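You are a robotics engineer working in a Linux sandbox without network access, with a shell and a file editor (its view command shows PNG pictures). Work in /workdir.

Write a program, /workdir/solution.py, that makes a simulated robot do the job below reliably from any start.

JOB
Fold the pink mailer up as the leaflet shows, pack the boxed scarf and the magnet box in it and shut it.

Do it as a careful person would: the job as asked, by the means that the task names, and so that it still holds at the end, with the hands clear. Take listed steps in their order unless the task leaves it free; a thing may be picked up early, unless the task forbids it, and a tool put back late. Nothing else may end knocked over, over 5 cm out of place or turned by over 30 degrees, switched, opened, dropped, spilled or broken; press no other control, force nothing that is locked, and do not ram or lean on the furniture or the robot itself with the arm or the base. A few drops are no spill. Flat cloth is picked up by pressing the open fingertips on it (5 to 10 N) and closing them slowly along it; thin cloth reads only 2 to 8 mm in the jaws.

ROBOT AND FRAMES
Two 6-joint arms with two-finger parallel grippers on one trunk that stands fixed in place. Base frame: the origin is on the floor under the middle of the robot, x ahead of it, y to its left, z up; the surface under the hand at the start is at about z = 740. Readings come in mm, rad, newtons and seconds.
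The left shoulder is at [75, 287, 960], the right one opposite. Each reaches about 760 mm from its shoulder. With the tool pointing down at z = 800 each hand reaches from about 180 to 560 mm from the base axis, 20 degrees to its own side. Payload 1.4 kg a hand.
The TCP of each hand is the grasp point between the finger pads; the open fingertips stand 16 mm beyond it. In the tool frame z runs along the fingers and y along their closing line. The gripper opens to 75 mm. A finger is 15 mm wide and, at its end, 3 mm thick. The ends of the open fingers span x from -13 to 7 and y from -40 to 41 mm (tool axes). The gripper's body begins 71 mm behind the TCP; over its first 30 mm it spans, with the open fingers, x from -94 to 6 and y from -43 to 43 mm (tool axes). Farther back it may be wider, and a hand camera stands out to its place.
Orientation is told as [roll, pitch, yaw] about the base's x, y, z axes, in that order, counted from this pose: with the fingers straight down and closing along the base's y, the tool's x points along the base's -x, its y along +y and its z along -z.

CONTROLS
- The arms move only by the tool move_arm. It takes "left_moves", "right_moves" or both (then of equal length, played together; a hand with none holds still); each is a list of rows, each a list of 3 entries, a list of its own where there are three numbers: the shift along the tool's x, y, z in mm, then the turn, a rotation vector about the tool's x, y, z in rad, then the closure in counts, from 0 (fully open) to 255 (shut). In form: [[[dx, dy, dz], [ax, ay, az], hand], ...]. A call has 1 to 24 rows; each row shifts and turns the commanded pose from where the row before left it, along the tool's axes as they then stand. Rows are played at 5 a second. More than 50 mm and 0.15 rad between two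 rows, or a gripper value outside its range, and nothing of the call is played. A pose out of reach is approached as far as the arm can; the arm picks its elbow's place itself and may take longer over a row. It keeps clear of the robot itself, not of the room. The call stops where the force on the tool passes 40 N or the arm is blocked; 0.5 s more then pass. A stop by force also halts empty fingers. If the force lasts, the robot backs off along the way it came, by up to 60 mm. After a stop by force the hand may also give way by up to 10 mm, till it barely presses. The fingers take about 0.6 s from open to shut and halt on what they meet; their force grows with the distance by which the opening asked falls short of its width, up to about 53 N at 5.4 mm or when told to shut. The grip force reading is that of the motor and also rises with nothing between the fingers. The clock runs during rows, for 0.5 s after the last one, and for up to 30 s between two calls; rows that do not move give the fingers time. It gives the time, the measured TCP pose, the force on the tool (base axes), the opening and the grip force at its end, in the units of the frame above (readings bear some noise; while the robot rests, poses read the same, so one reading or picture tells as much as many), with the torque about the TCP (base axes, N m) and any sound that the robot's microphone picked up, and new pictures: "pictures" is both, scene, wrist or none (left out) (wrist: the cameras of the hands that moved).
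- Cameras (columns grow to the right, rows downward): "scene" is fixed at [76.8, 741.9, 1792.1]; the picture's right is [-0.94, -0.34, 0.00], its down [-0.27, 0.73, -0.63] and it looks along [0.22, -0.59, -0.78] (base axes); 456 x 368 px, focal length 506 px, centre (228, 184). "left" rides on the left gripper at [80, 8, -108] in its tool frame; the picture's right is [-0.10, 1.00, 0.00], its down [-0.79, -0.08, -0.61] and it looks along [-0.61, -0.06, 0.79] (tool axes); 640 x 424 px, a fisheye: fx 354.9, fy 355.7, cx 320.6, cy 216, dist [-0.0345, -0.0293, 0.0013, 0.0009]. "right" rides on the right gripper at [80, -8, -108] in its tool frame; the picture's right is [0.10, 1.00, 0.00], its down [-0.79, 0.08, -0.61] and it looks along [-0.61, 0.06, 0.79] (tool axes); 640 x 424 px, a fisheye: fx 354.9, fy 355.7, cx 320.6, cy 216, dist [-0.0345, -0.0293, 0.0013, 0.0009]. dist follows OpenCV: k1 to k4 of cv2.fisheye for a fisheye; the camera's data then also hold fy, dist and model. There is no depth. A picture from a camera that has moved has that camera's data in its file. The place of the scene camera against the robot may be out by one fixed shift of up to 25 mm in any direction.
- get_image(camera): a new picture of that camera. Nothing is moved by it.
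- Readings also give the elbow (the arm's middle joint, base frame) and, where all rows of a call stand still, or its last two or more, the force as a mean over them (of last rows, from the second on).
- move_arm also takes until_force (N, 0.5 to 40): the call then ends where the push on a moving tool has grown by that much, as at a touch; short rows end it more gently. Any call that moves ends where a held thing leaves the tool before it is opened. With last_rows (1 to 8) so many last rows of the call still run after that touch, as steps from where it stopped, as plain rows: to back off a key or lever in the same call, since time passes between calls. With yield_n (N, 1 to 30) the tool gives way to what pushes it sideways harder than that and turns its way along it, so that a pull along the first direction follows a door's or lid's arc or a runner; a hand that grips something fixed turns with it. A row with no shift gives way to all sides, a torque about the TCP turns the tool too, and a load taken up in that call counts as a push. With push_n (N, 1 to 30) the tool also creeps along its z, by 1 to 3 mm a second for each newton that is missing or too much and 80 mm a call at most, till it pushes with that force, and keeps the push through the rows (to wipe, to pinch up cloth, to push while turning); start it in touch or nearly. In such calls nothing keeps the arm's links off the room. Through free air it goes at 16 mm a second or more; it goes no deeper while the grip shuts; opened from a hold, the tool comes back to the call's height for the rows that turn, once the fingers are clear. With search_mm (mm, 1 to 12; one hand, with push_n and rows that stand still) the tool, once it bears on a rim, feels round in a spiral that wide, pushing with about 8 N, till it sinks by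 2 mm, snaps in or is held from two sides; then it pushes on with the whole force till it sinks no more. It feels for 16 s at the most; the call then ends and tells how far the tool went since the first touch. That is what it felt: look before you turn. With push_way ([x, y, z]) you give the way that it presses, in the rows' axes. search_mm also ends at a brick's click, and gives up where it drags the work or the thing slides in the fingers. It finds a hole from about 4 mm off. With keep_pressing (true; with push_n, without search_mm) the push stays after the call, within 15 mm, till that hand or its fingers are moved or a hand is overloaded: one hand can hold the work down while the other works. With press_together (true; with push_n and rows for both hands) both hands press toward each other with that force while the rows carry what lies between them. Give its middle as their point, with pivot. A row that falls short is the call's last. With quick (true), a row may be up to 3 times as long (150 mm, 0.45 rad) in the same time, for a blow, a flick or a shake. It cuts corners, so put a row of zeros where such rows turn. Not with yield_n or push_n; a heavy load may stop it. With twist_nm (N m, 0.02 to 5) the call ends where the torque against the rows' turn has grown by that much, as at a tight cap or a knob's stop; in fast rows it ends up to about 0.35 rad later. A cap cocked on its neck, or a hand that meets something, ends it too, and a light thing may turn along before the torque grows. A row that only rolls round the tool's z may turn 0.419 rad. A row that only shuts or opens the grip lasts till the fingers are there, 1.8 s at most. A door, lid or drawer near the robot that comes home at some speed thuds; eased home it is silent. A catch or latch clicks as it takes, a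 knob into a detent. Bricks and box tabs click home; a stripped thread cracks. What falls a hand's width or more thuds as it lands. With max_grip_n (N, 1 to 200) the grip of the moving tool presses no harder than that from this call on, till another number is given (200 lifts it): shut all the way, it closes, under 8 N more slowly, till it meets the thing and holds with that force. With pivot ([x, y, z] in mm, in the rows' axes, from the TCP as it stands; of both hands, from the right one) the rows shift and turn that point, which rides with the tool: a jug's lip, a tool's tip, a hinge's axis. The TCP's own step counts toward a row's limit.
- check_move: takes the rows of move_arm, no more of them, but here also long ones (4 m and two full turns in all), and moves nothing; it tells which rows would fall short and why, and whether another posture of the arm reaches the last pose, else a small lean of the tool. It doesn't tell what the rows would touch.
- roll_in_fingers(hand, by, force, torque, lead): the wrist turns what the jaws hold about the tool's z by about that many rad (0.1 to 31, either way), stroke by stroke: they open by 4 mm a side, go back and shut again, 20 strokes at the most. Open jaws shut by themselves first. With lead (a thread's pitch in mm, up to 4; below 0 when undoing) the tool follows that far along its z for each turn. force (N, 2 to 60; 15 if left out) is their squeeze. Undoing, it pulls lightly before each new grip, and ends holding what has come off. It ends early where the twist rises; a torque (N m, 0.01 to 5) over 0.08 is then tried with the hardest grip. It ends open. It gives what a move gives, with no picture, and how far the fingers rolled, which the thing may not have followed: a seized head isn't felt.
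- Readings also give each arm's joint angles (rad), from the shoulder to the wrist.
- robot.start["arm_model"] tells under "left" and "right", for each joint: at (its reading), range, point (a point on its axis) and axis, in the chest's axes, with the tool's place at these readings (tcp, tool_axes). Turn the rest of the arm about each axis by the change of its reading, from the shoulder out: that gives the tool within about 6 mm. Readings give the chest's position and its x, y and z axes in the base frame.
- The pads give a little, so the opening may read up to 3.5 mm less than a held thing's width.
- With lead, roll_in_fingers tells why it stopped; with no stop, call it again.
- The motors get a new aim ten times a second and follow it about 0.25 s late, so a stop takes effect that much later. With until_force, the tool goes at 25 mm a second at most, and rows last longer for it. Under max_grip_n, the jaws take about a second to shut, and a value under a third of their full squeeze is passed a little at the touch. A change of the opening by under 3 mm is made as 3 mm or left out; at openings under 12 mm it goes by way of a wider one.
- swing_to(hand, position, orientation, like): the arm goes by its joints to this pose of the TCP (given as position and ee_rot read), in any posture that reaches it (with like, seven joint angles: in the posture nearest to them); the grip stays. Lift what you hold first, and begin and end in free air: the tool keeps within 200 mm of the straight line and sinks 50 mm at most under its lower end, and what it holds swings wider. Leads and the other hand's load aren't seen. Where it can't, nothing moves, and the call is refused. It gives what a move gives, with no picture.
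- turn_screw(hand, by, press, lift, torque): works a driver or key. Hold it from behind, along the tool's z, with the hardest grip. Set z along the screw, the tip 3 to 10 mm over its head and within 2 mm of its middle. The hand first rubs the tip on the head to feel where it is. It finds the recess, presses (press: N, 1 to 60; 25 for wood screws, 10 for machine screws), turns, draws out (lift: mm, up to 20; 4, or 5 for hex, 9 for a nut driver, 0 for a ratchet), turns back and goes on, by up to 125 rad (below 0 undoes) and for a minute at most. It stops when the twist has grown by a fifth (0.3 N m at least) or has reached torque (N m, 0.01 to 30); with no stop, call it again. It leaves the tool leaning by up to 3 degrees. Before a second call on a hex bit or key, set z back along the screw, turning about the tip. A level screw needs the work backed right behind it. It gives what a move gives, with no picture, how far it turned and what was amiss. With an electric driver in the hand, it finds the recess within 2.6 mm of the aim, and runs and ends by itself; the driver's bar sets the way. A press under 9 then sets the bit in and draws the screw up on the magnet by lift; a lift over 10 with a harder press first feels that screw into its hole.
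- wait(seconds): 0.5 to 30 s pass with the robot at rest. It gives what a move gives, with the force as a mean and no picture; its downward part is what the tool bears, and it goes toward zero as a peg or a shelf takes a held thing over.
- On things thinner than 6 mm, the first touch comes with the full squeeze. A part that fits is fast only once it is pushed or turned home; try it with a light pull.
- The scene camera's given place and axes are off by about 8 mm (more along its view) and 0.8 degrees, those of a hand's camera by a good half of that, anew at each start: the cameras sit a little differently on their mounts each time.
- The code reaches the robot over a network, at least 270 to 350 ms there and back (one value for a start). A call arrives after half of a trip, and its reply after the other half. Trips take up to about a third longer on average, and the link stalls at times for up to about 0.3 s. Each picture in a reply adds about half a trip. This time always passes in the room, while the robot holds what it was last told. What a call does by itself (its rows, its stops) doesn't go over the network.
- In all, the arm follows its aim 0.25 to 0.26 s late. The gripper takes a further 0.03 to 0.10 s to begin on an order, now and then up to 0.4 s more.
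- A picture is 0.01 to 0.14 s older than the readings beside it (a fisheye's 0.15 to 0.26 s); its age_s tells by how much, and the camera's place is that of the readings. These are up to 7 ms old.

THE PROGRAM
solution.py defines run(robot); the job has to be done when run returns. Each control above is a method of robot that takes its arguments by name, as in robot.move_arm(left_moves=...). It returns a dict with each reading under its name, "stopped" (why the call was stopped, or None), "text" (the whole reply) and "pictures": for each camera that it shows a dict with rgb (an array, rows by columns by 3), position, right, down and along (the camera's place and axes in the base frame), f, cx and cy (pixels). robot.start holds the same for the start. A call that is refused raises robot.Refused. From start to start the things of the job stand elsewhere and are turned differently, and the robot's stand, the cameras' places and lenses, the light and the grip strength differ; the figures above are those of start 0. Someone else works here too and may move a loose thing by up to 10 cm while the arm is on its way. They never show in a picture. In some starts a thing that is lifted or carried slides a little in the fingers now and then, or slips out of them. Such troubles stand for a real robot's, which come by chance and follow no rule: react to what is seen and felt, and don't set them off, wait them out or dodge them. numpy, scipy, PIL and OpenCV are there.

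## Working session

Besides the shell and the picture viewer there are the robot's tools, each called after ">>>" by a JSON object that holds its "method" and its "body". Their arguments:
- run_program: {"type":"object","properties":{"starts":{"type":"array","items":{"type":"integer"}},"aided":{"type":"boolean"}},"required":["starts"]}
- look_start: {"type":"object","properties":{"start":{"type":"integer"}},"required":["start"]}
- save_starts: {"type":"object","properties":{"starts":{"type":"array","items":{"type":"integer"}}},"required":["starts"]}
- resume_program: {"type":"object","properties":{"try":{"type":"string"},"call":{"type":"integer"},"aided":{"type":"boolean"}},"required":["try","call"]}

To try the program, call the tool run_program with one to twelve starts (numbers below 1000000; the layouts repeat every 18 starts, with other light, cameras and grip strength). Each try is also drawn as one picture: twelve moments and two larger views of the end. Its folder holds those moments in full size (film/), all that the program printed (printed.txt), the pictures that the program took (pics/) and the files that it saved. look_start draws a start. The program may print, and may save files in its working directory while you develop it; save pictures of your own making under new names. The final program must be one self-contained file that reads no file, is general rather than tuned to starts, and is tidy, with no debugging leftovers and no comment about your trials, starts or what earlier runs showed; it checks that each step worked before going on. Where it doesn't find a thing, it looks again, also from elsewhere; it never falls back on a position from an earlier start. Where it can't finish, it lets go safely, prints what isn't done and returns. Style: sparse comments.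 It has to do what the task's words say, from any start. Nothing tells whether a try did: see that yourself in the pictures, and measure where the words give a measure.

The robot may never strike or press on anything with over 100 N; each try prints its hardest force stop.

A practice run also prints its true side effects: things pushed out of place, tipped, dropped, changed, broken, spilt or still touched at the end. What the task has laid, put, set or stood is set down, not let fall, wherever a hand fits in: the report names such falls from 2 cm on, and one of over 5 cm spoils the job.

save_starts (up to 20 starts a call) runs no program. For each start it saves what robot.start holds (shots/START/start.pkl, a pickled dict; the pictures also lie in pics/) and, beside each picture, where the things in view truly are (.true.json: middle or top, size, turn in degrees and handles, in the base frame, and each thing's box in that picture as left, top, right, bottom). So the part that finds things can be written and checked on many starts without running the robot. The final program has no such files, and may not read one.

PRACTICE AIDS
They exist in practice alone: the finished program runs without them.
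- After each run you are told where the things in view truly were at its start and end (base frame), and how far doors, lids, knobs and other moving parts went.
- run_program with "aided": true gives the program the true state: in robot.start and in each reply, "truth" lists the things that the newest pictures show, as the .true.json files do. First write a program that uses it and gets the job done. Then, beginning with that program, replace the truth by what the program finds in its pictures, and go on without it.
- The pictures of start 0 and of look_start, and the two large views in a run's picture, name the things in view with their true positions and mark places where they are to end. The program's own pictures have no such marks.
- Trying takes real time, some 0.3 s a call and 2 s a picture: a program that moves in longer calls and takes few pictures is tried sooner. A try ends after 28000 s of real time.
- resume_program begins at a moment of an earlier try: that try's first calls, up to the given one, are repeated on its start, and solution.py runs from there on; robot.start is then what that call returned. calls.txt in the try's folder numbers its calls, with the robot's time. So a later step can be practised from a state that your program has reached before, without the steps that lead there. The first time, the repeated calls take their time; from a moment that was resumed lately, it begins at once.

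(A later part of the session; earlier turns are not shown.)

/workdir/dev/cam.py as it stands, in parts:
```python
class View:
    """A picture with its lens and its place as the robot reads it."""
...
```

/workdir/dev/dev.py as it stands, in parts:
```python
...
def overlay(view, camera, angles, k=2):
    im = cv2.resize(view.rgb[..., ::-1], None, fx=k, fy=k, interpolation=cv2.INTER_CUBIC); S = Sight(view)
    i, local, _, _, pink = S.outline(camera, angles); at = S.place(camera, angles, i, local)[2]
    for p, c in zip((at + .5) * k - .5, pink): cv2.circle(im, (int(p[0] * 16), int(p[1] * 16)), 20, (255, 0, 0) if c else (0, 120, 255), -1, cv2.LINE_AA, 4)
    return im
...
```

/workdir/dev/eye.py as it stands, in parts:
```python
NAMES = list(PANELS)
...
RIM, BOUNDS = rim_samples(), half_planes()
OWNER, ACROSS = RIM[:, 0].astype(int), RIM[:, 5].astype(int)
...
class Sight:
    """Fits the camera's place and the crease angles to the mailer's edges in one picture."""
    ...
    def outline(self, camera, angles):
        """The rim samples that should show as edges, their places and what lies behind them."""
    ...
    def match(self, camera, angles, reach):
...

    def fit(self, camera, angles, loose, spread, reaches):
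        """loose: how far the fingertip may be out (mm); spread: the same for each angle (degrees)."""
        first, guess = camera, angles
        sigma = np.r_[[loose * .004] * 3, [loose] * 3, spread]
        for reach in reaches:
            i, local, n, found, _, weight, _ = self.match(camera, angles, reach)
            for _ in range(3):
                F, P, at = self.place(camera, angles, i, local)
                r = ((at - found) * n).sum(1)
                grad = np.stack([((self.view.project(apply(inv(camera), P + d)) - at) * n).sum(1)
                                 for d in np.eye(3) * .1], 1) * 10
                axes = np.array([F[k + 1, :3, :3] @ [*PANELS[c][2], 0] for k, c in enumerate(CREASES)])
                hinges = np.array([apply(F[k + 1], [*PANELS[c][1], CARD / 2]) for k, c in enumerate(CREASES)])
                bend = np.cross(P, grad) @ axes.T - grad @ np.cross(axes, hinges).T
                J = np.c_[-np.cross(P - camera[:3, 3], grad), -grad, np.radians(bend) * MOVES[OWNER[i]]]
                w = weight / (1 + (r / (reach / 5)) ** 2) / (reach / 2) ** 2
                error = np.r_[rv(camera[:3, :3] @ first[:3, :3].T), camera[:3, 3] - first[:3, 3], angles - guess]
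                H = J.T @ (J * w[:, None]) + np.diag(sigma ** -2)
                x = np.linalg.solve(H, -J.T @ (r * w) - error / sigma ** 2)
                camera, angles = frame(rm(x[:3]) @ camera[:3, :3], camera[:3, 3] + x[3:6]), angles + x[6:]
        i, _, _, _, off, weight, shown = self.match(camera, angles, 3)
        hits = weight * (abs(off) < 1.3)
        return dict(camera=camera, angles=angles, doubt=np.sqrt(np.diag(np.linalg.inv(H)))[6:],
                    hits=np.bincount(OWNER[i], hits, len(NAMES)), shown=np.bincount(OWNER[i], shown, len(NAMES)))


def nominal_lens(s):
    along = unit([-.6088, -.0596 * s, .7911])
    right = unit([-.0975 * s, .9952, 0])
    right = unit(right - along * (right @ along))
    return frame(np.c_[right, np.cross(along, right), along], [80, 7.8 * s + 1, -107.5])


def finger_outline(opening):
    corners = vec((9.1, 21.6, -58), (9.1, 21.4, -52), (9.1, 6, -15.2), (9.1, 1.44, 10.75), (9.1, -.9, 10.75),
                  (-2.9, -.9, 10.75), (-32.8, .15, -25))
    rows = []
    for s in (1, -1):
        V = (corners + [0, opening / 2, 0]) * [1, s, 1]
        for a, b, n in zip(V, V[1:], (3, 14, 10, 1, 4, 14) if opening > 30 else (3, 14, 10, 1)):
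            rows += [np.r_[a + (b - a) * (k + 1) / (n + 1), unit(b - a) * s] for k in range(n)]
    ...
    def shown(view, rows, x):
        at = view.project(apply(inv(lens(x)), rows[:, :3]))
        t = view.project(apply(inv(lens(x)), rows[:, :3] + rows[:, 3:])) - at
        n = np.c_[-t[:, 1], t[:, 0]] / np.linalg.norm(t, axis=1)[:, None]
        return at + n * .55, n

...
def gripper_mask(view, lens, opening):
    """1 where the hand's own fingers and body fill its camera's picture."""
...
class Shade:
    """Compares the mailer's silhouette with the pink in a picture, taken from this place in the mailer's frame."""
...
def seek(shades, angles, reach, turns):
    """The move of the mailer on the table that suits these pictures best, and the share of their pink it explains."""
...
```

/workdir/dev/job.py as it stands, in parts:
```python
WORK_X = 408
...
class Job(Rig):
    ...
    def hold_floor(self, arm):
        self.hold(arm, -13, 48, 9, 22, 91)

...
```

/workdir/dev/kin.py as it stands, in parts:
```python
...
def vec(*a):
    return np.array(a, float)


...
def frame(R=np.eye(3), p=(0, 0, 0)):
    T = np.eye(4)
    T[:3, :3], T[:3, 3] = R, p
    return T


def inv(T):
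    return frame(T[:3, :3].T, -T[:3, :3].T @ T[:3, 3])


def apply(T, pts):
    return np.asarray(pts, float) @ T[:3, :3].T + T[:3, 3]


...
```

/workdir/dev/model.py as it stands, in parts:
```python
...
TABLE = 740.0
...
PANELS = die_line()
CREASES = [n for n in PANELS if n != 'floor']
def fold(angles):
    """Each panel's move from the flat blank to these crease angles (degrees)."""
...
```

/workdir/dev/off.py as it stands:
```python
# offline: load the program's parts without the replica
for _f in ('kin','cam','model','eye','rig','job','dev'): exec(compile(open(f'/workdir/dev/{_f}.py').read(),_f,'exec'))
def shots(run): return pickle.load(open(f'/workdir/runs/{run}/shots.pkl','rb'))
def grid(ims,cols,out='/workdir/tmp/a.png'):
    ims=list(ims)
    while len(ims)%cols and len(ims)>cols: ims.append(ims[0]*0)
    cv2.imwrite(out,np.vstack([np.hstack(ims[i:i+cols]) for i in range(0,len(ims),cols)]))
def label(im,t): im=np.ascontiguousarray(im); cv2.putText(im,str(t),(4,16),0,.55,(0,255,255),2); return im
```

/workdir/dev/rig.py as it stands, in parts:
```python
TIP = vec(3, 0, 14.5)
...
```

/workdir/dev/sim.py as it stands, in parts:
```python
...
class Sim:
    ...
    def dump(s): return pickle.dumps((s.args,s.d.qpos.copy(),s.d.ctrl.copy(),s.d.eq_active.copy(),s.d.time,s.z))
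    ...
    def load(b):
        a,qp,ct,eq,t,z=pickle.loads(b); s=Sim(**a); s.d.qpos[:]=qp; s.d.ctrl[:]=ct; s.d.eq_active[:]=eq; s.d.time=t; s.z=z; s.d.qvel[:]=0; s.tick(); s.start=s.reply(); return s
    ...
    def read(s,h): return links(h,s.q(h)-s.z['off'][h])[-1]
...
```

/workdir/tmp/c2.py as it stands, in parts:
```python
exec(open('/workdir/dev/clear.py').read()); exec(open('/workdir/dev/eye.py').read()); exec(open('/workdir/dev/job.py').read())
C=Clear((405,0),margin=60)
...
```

```bash
cd /workdir && sed -i 's/self.hold(arm, -13, 48, 9, 22, 91)/self.hold(arm, -14, 51, 9, 23, 91)/' dev/job.py && cat > tmp/d2.py <<'E'
exec(open('dev/off.py').read())
import time
Z=[z for z in shots('036_start9') if 'by' in z]
z=Z[30]; v=View(z['pic']); t=time.time(); S=Sight(v); print('init',time.time()-t)
A=vec(*[z['truth'].get(n,0) for n in CREASES])
for r in (30,5):
    t=time.time(); [S.match(z['camera'],A,r) for _ in range(10)]; print('match',r,(time.time()-t)/10)
t=time.time(); [S.outline(z['camera'],A) for _ in range(10)]; print('outline',(time.time()-t)/10)
t=time.time(); [fold(dict(zip(CREASES,A))) for _ in range(10)]; print('fold',(time.time()-t)/10)
t=time.time(); S.fit(z['camera'],A,5,np.full(16,3.),(30,20,12,8,5,3,3)); print('fit',time.time()-t)
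t=time.time(); sh=Shade(v,z['camera'],gripper_mask(v,z['lens'],z['opening'])); seek([sh],z['truth'],60,(-24,-12,0,12,24)); print('seek',time.time()-t)
print(len(RIM),CREASES)
pick=[k for k,z in enumerate(Z) if z['by'][-1] in('sweep_ear','nudge','roll_side','let_go')]
print([(k,Z[k]['by'][-1]) for k in pick])
ims=[]
for k in [pick[i] for i in (1,4,6,-4,-3,-2)]:
    z=Z[k]; ims.append(label(overlay(View(z['pic']),z['fit']['camera'],z['fit']['angles'],1),f"{k} {z['by'][-1]}"))
grid(ims,2)
E
python tmp/d2.py
```

```text
init 0.013680696487426758
match 30 0.005675840377807617
match 5 0.0038056135177612304
outline 0.0024528264999389648
fold 0.0002131223678588867
fit 0.05616593360900879
seek 0.0678708553314209
1260 ['front', 'back', 'lid', 'tuck', 'fearL', 'bearL', 'outerL', 'topL', 'innerL', 'wingL', 'fearR', 'bearR', 'outerR', 'topR', 'innerR', 'wingR']
[(6, 'let_go'), (11, 'let_go'), (13, 'let_go'), (15, 'sweep_ear'), (16, 'sweep_ear'), (17, 'nudge'), (18, 'sweep_ear'), (19, 'sweep_ear'), (21, 'sweep_ear'), (22, 'sweep_ear'), (23, 'nudge'), (24, 'sweep_ear'), (25, 'sweep_ear'), (26, 'nudge'), (27, 'nudge'), (30, 'roll_side'), (35, 'roll_side')]
```

View /workdir/tmp/a.png

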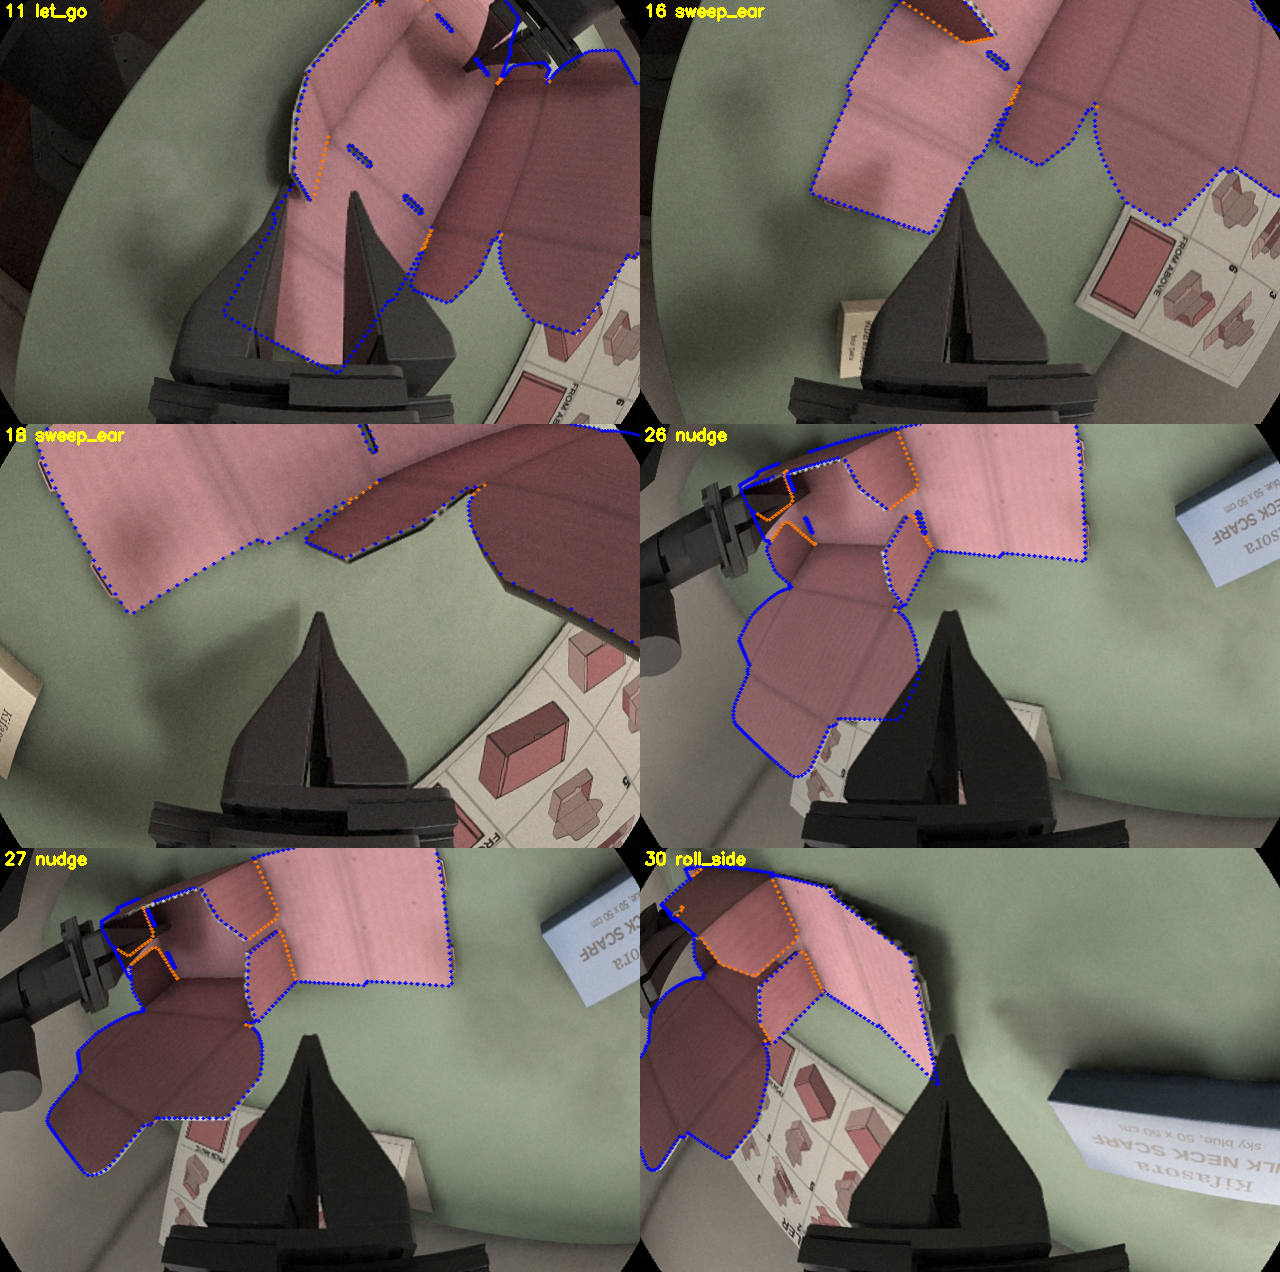

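```bash
cd /workdir && python - <<'E'
p='dev/eye.py'; s=open(p).read()
s=s.replace('''    def fit(self, camera, angles, loose, spread, reaches):
        """loose: how far the fingertip may be out (mm); spread: the same for each angle (degrees)."""
        first, guess = camera, angles
''','''    def fit(self, camera, angles, loose, spread, reaches, guess=None):
        """loose: how far the camera may be out (mm); spread: how far each angle may be from its guess (degrees)."""
        first, guess = camera, angles if guess is None else guess
''')
s=s.replace('''shown=np.bincount(OWNER[i], shown, len(NAMES)))
''','''shown=np.bincount(OWNER[i], shown, len(NAMES)))

    def score(self, camera, angles, near=2.5):
        *_, off, weight, shown = self.match(camera, angles, 5)
        return 1.6 * weight @ (1 - (off / near) ** 2 / 2).clip(0) - .6 * shown.sum()

    def read(self, camera, guess, loose, spread):
        """Fit the mailer, trying each uncertain crease over its whole range."""
        fit = self.fit(camera, guess, loose, spread.clip(0, 8), (30, 20, 12, 8, 5))
        camera, angles = fit['camera'], fit['angles']
        for k in np.flatnonzero(spread > 5):
            trials = np.tile(angles, (1 + round(spread[k] * 1.6), 1))
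            trials[1:, k] = guess[k] + spread[k] * np.linspace(-2.4, 2.4, len(trials) - 1)
            angles = max(trials, key=lambda a: self.score(camera, a) - ((a[k] - guess[k]) / spread[k]) ** 2)
        fit = self.fit(camera, angles, loose, spread, (8, 5, 3, 3), guess)
        return {**fit, 'score': self.score(fit['camera'], fit['angles'], 1.5)}
''')
s+='''

def perceive(view, hidden, camera, guess, loose, spread):
    """The best reading of a picture: from the expected place or, if that suits badly, from the silhouette's."""
    sight = Sight(view)
    fit = sight.read(camera, guess, loose, spread)
    if loose > 10 or fit['hits'].sum() < .7 * fit['shown'].sum():
        move, _ = seek([Shade(view, camera, hidden)], dict(zip(CREASES, guess)), 60, (-24, -12, 0, 12, 24))
        other = sight.read(inv(move) @ camera, guess, 8, spread)
        if other['score'] > fit['score'] + 4 + np.linalg.norm(move[:2, 3]) / loose:
            return other
    return fit
'''
open(p,'w').write(s)
E
cat > tmp/ev.py <<'E'
import os; os.environ['OMP_NUM_THREADS']=os.environ['OPENBLAS_NUM_THREADS']='1'
exec(open('/workdir/dev/off.py').read()); cv2.setNumThreads(0)
import collections,time,multiprocessing as mp
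BASE=dict(front=2,back=2,lid=1,tuck=3,fear=2.5,bear=2.5,outer=1,top=1,inner=1,wing=4)
def one(run):
    Z=[z for z in shots(run) if 'by' in z]; A=dict.fromkeys(CREASES,0.); Sg=dict.fromkeys(CREASES,1.); prev=None; out=[]; npry=0; nsweep=0
    for k,z in enumerate(Z):
        s=z['arm'][0].upper(); o='R' if s=='L' else 'L'; by=z['by']; T={n:z['truth'].get(n,0) for n in CREASES}; loose=5; cam=z['camera']
        if 's_seat' in by or 'place' in by: break
        def ex(n,v,sg): A[n]=v; Sg[n]=sg
        for n in CREASES: Sg[n]=min(math.hypot(Sg[n],BASE[n.rstrip('LR')]),max(Sg[n],4*BASE[n.rstrip('LR')]))
        if prev is not None: cam=inv(prev['mailer'])@z['mailer']@cam
        else: loose=15
        if k==1: loose=15
        npry=npry+1 if by[-1]=='pry' else 0
        nsweep=nsweep+1 if by[-1]=='sweep_ear' else 0
        if by[-1]=='pry' and npry%2==0:
            if by[-2]=='pry_ear': ex(('bear' if by[0]=='back_wall' else 'fear')+s,12,9)
            else: ex('top'+s,9,7); ex('outer'+s,0,2); ex('inner'+s,0,2)
        if by[-1]=='let_go':
            loose=15
            if by[-2]=='back_wall':
                ex('back',89,6); ex('bear'+s,-10,8); ex('bear'+o,-15,10); ex('wing'+s,-10,12); ex('tuck',5,12); ex('front',2,5)
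                cam=inv(frame(p=[WORK_X,prev['mailer'][1,3],TABLE]))@z['mailer']@z['camera']
            if by[-2]=='front_wall': ex('front',40,11); ex('fear'+s,15,10)
            if by[-2]=='front_over': ex('front',89,5); ex('fear'+s,-10,8); ex('fear'+o,-23,8)
        if by[-1]=='push_blank' or prev and prev['by'][-1]=='push_blank': loose=12; cam=z['camera']
        if by[-1]=='sweep_ear' and nsweep%2==0:
            end='f' if apply(prev['camera']@inv(prev['lens']),TIP)[0]<0 else 'b'; ex(end+'ear'+s,50,28); ex('front' if end=='f' else 'back',78,6)
        if by[-1]=='nudge':
            for n in ('front','back'):
                if T[n]-prev['truth'][n]>4: ex(n,89,4)
        if prev and prev['by'][-1]=='roll_side':
            for n in ('outer','top','inner','fear','bear'): ex(n+prev['arm'][0].upper(),90,3)
            ex('front',89,2); ex('back',89,2)
        v=View(z['pic']); t=time.time()
        r=perceive(v,gripper_mask(v,z['lens'],z['opening']),cam,vec(*A.values()),loose,vec(*Sg.values())); t=time.time()-t
        ok=r['hits'].sum()>25 and r['hits'].sum()>.45*r['shown'].sum()
        if ok:
            A=dict(zip(CREASES,r['angles'])); Sg=dict(zip(CREASES,np.maximum(r['doubt']*2,0).clip(0,vec(*Sg.values()))))
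        tip=lambda c:apply(c@inv(z['lens']),TIP)
        out.append(dict(run=run,k=k,by='/'.join(by[-2:]),s=s,e=tip(r['camera'])-tip(z['fit']['camera']),pe=tip(cam)-tip(z['fit']['camera']),A=dict(A),Sg=dict(Sg),T=T,r=r,ref=z['fit']['hits'].sum(),t=t,ok=ok)); prev=z
    return out
if __name__=='__main__':
    runs=[r[5:] for r in sorted(glob.glob('runs/025_*')+glob.glob('runs/036_*'))]
    with mp.Pool(2) as P: R=sum(P.map(one,runs,1),[])
    pickle.dump(R,open('tmp/ev.pkl','wb')); E=np.array([np.linalg.norm(q['e']) for q in R]); print(len(R),'tip err pct',np.percentile(E,[50,90,97,99,100]),'time',np.mean([q['t'] for q in R]))
    for q in R:
        bad=[f"{n}{q['A'][n]:.0f}/{q['T'][n]:.0f}~{q['Sg'][n]:.0f}" for n in CREASES if abs(q['A'][n]-q['T'][n])>max(6,2*q['Sg'][n])]
        if np.linalg.norm(q['e'])>3 or not q['ok'] or (bad and '-a' in sys.argv): print(q['run'],q['k'],q['s'],q['by'],'e',q['e'],'prior',q['pe'].round(),f"{q['r']['hits'].sum():.0f}/{q['r']['shown'].sum():.0f} ref {q['ref']:.0f}",' '.join(bad))
E
time python tmp/ev.py | cut -c1-210
```

```text
527 tip err pct [0.5 1.6 2.5 4.8 6.5] time 0.4238746419577264
025_start1 10 R back_wall/let_go e [-2.7  3.  -1.5] prior [-13.   3.  -1.] 263/325 ref 188 front1/9~1 bearL-16/-1~2
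025_start1 12 R square/push_blank e [ 0.5 -3.3  5.5] prior [-0. -3.  5.] 117/174 ref 88 front1/9~2
025_start1 13 L square/push_blank e [-0.6  1.4  3.3] prior [3. 2. 3.] 111/160 ref 86 front1/9~2
025_start1 14 R square/push_blank e [-2.2 -1.4  4.2] prior [ 1. -1.  0.] 144/228 ref 117 front1/9~2
025_start10 10 L back_wall/let_go e [-2.9 -2.7 -0.9] prior [-10.  -4.  -1.] 288/346 ref 194 front1/10~1 bearR-15/-1~2
025_start10 11 L square/push_blank e [-0.9 -4.5 -2.9] prior [ 1. -1. -2.] 120/150 ref 85 front1/10~2
025_start10 12 R square/push_blank e [-0.1 -4.8  1.7] prior [ 7. -2.  3.] 94/150 ref 56 front1/10~2
025_start10 13 L square/push_blank e [-2.9 -0.3  1.9] prior [-2.  6.  5.] 178/226 ref 118 front1/10~2
036_start10 10 L back_wall/let_go e [-3.9 -4.3 -1.4] prior [ -8. -10.  -2.] 292/342 ref 228 front1/10~1 bearR-15/-1~2
036_start9 13 R front_over/let_go e [-4.4 -0.9 -2.8] prior [-5.  3. -1.] 196/294 ref 200 
036_start9 35 R s_side2/roll_side e [-1.3 -0.4  0.4] prior [-3. -3. -2.] 98/226 ref 94 
real	1m53.474s
user	3m30.858s
sys	0m1.158s
```

```bash
cd /workdir && cat > tmp/ev2.py <<'E'
exec(open('/workdir/dev/off.py').read())
import collections
R=pickle.load(open('tmp/ev.pkl','rb')); seen=set()
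for q in R:
    bad=[]
    for n in CREASES:
        e=abs(q['A'][n]-q['T'][n]); key=(q['run'],n)
        if e>max(5,1.5*q['Sg'][n]):
            if key not in seen: bad.append(f"{n}{q['A'][n]:.0f}/{q['T'][n]:.0f}~{q['Sg'][n]:.0f}")
            seen.add(key)
        else: seen.discard(key)
    if bad: print(q['run'][1:].replace('start',''),q['k'],q['s'],q['by'].split('/')[-1],*bad,end=' | ')
print()
for by,names in (('s_nudge/nudge',('fear','bear','front','back')),('roll_side/pry',('top','outer')),('pry_ear/pry',('fear','bear')),('s_side1/roll_side',('fear','bear','top'))):
    for n in names:
        e=np.array([q['A'][m]-q['T'][m] for q in R if q['by']==by for m in [n if n in PANELS else n+q['s']]]); print(by,n,len(e),e.mean().round(1),e.std().round(1),e.min().round(),e.max().round())
print(np.percentile([q['r']['hits'].sum()/q['r']['shown'].sum() for q in R],[0,2,10,50,90])*100)
E
python tmp/ev2.py
```

```text
25_0 6 L let_go bearR-16/-2~2 | 25_1 10 R let_go front1/9~1 bearL-16/-1~2 | 25_1 40 L pry outerL0/15~2 | 25_1 42 R pry topL90/80~3 innerL90/100~3 fearR74/81~4 | 25_10 10 L let_go front1/10~1 bearR-15/-1~2 | 25_10 40 R pry outerR2/17~2 | 25_10 42 L pry topR90/81~3 innerR90/99~3 | 25_13 10 R let_go bearL-16/-31~2 | 25_16 10 L let_go bearR-14/-21~2 | 25_16 46 L pry topR90/81~3 innerR90/99~3 | 25_2 6 L let_go bearR-16/-1~2 | 25_2 16 L sweep_ear front76/85~5 fearL73/82~4 | 25_7 6 L let_go bearR-15/-2~2 | 25_7 28 R nudge fearR-22/-2~4 | 25_7 37 R pry outerR1/17~2 | 25_7 39 L pry topR90/81~3 innerR90/100~3 | 25_9 6 R let_go bearL-15/-1~2 | 36_0 6 L let_go bearR-16/-1~2 | 36_10 10 L let_go front1/10~1 bearR-15/-1~2 | 36_10 32 R pry outerR1/16~2 | 36_13 10 R let_go bearL-15/-1~4 wingR-12/-20~5 | 36_13 33 L sweep_ear fearL63/74~5 | 36_2 6 L let_go bearR-17/-1~2 | 36_2 28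 R pry outerR0/15~2 | 36_7 6 L let_go bearR-15/-1~2 | 36_7 34 R pry outerR1/17~1 | 36_9 6 R let_go bearL-16/-5~2 | 36_9 31 R pry fearR83/69~9 | 
s_nudge/nudge fear 25 0.2 0.6 -1.0 2.0
s_nudge/nudge bear 25 0.6 0.3 -0.0 1.0
s_nudge/nudge front 25 0.3 0.6 -1.0 2.0
s_nudge/nudge back 25 0.5 0.4 -0.0 1.0
roll_side/pry top 60 -0.2 0.9 -2.0 2.0
roll_side/pry outer 60 -1.6 4.6 -16.0 1.0
pry_ear/pry fear 56 -0.1 0.5 -1.0 2.0
pry_ear/pry bear 56 -0.5 0.8 -2.0 0.0
s_side1/roll_side fear 12 -0.5 1.0 -2.0 2.0
s_side1/roll_side bear 12 0.2 0.4 -1.0 1.0
s_side1/roll_side top 12 -1.0 0.4 -2.0 -0.0
[43.6 54.7 65.5 82.8 93.9]
```

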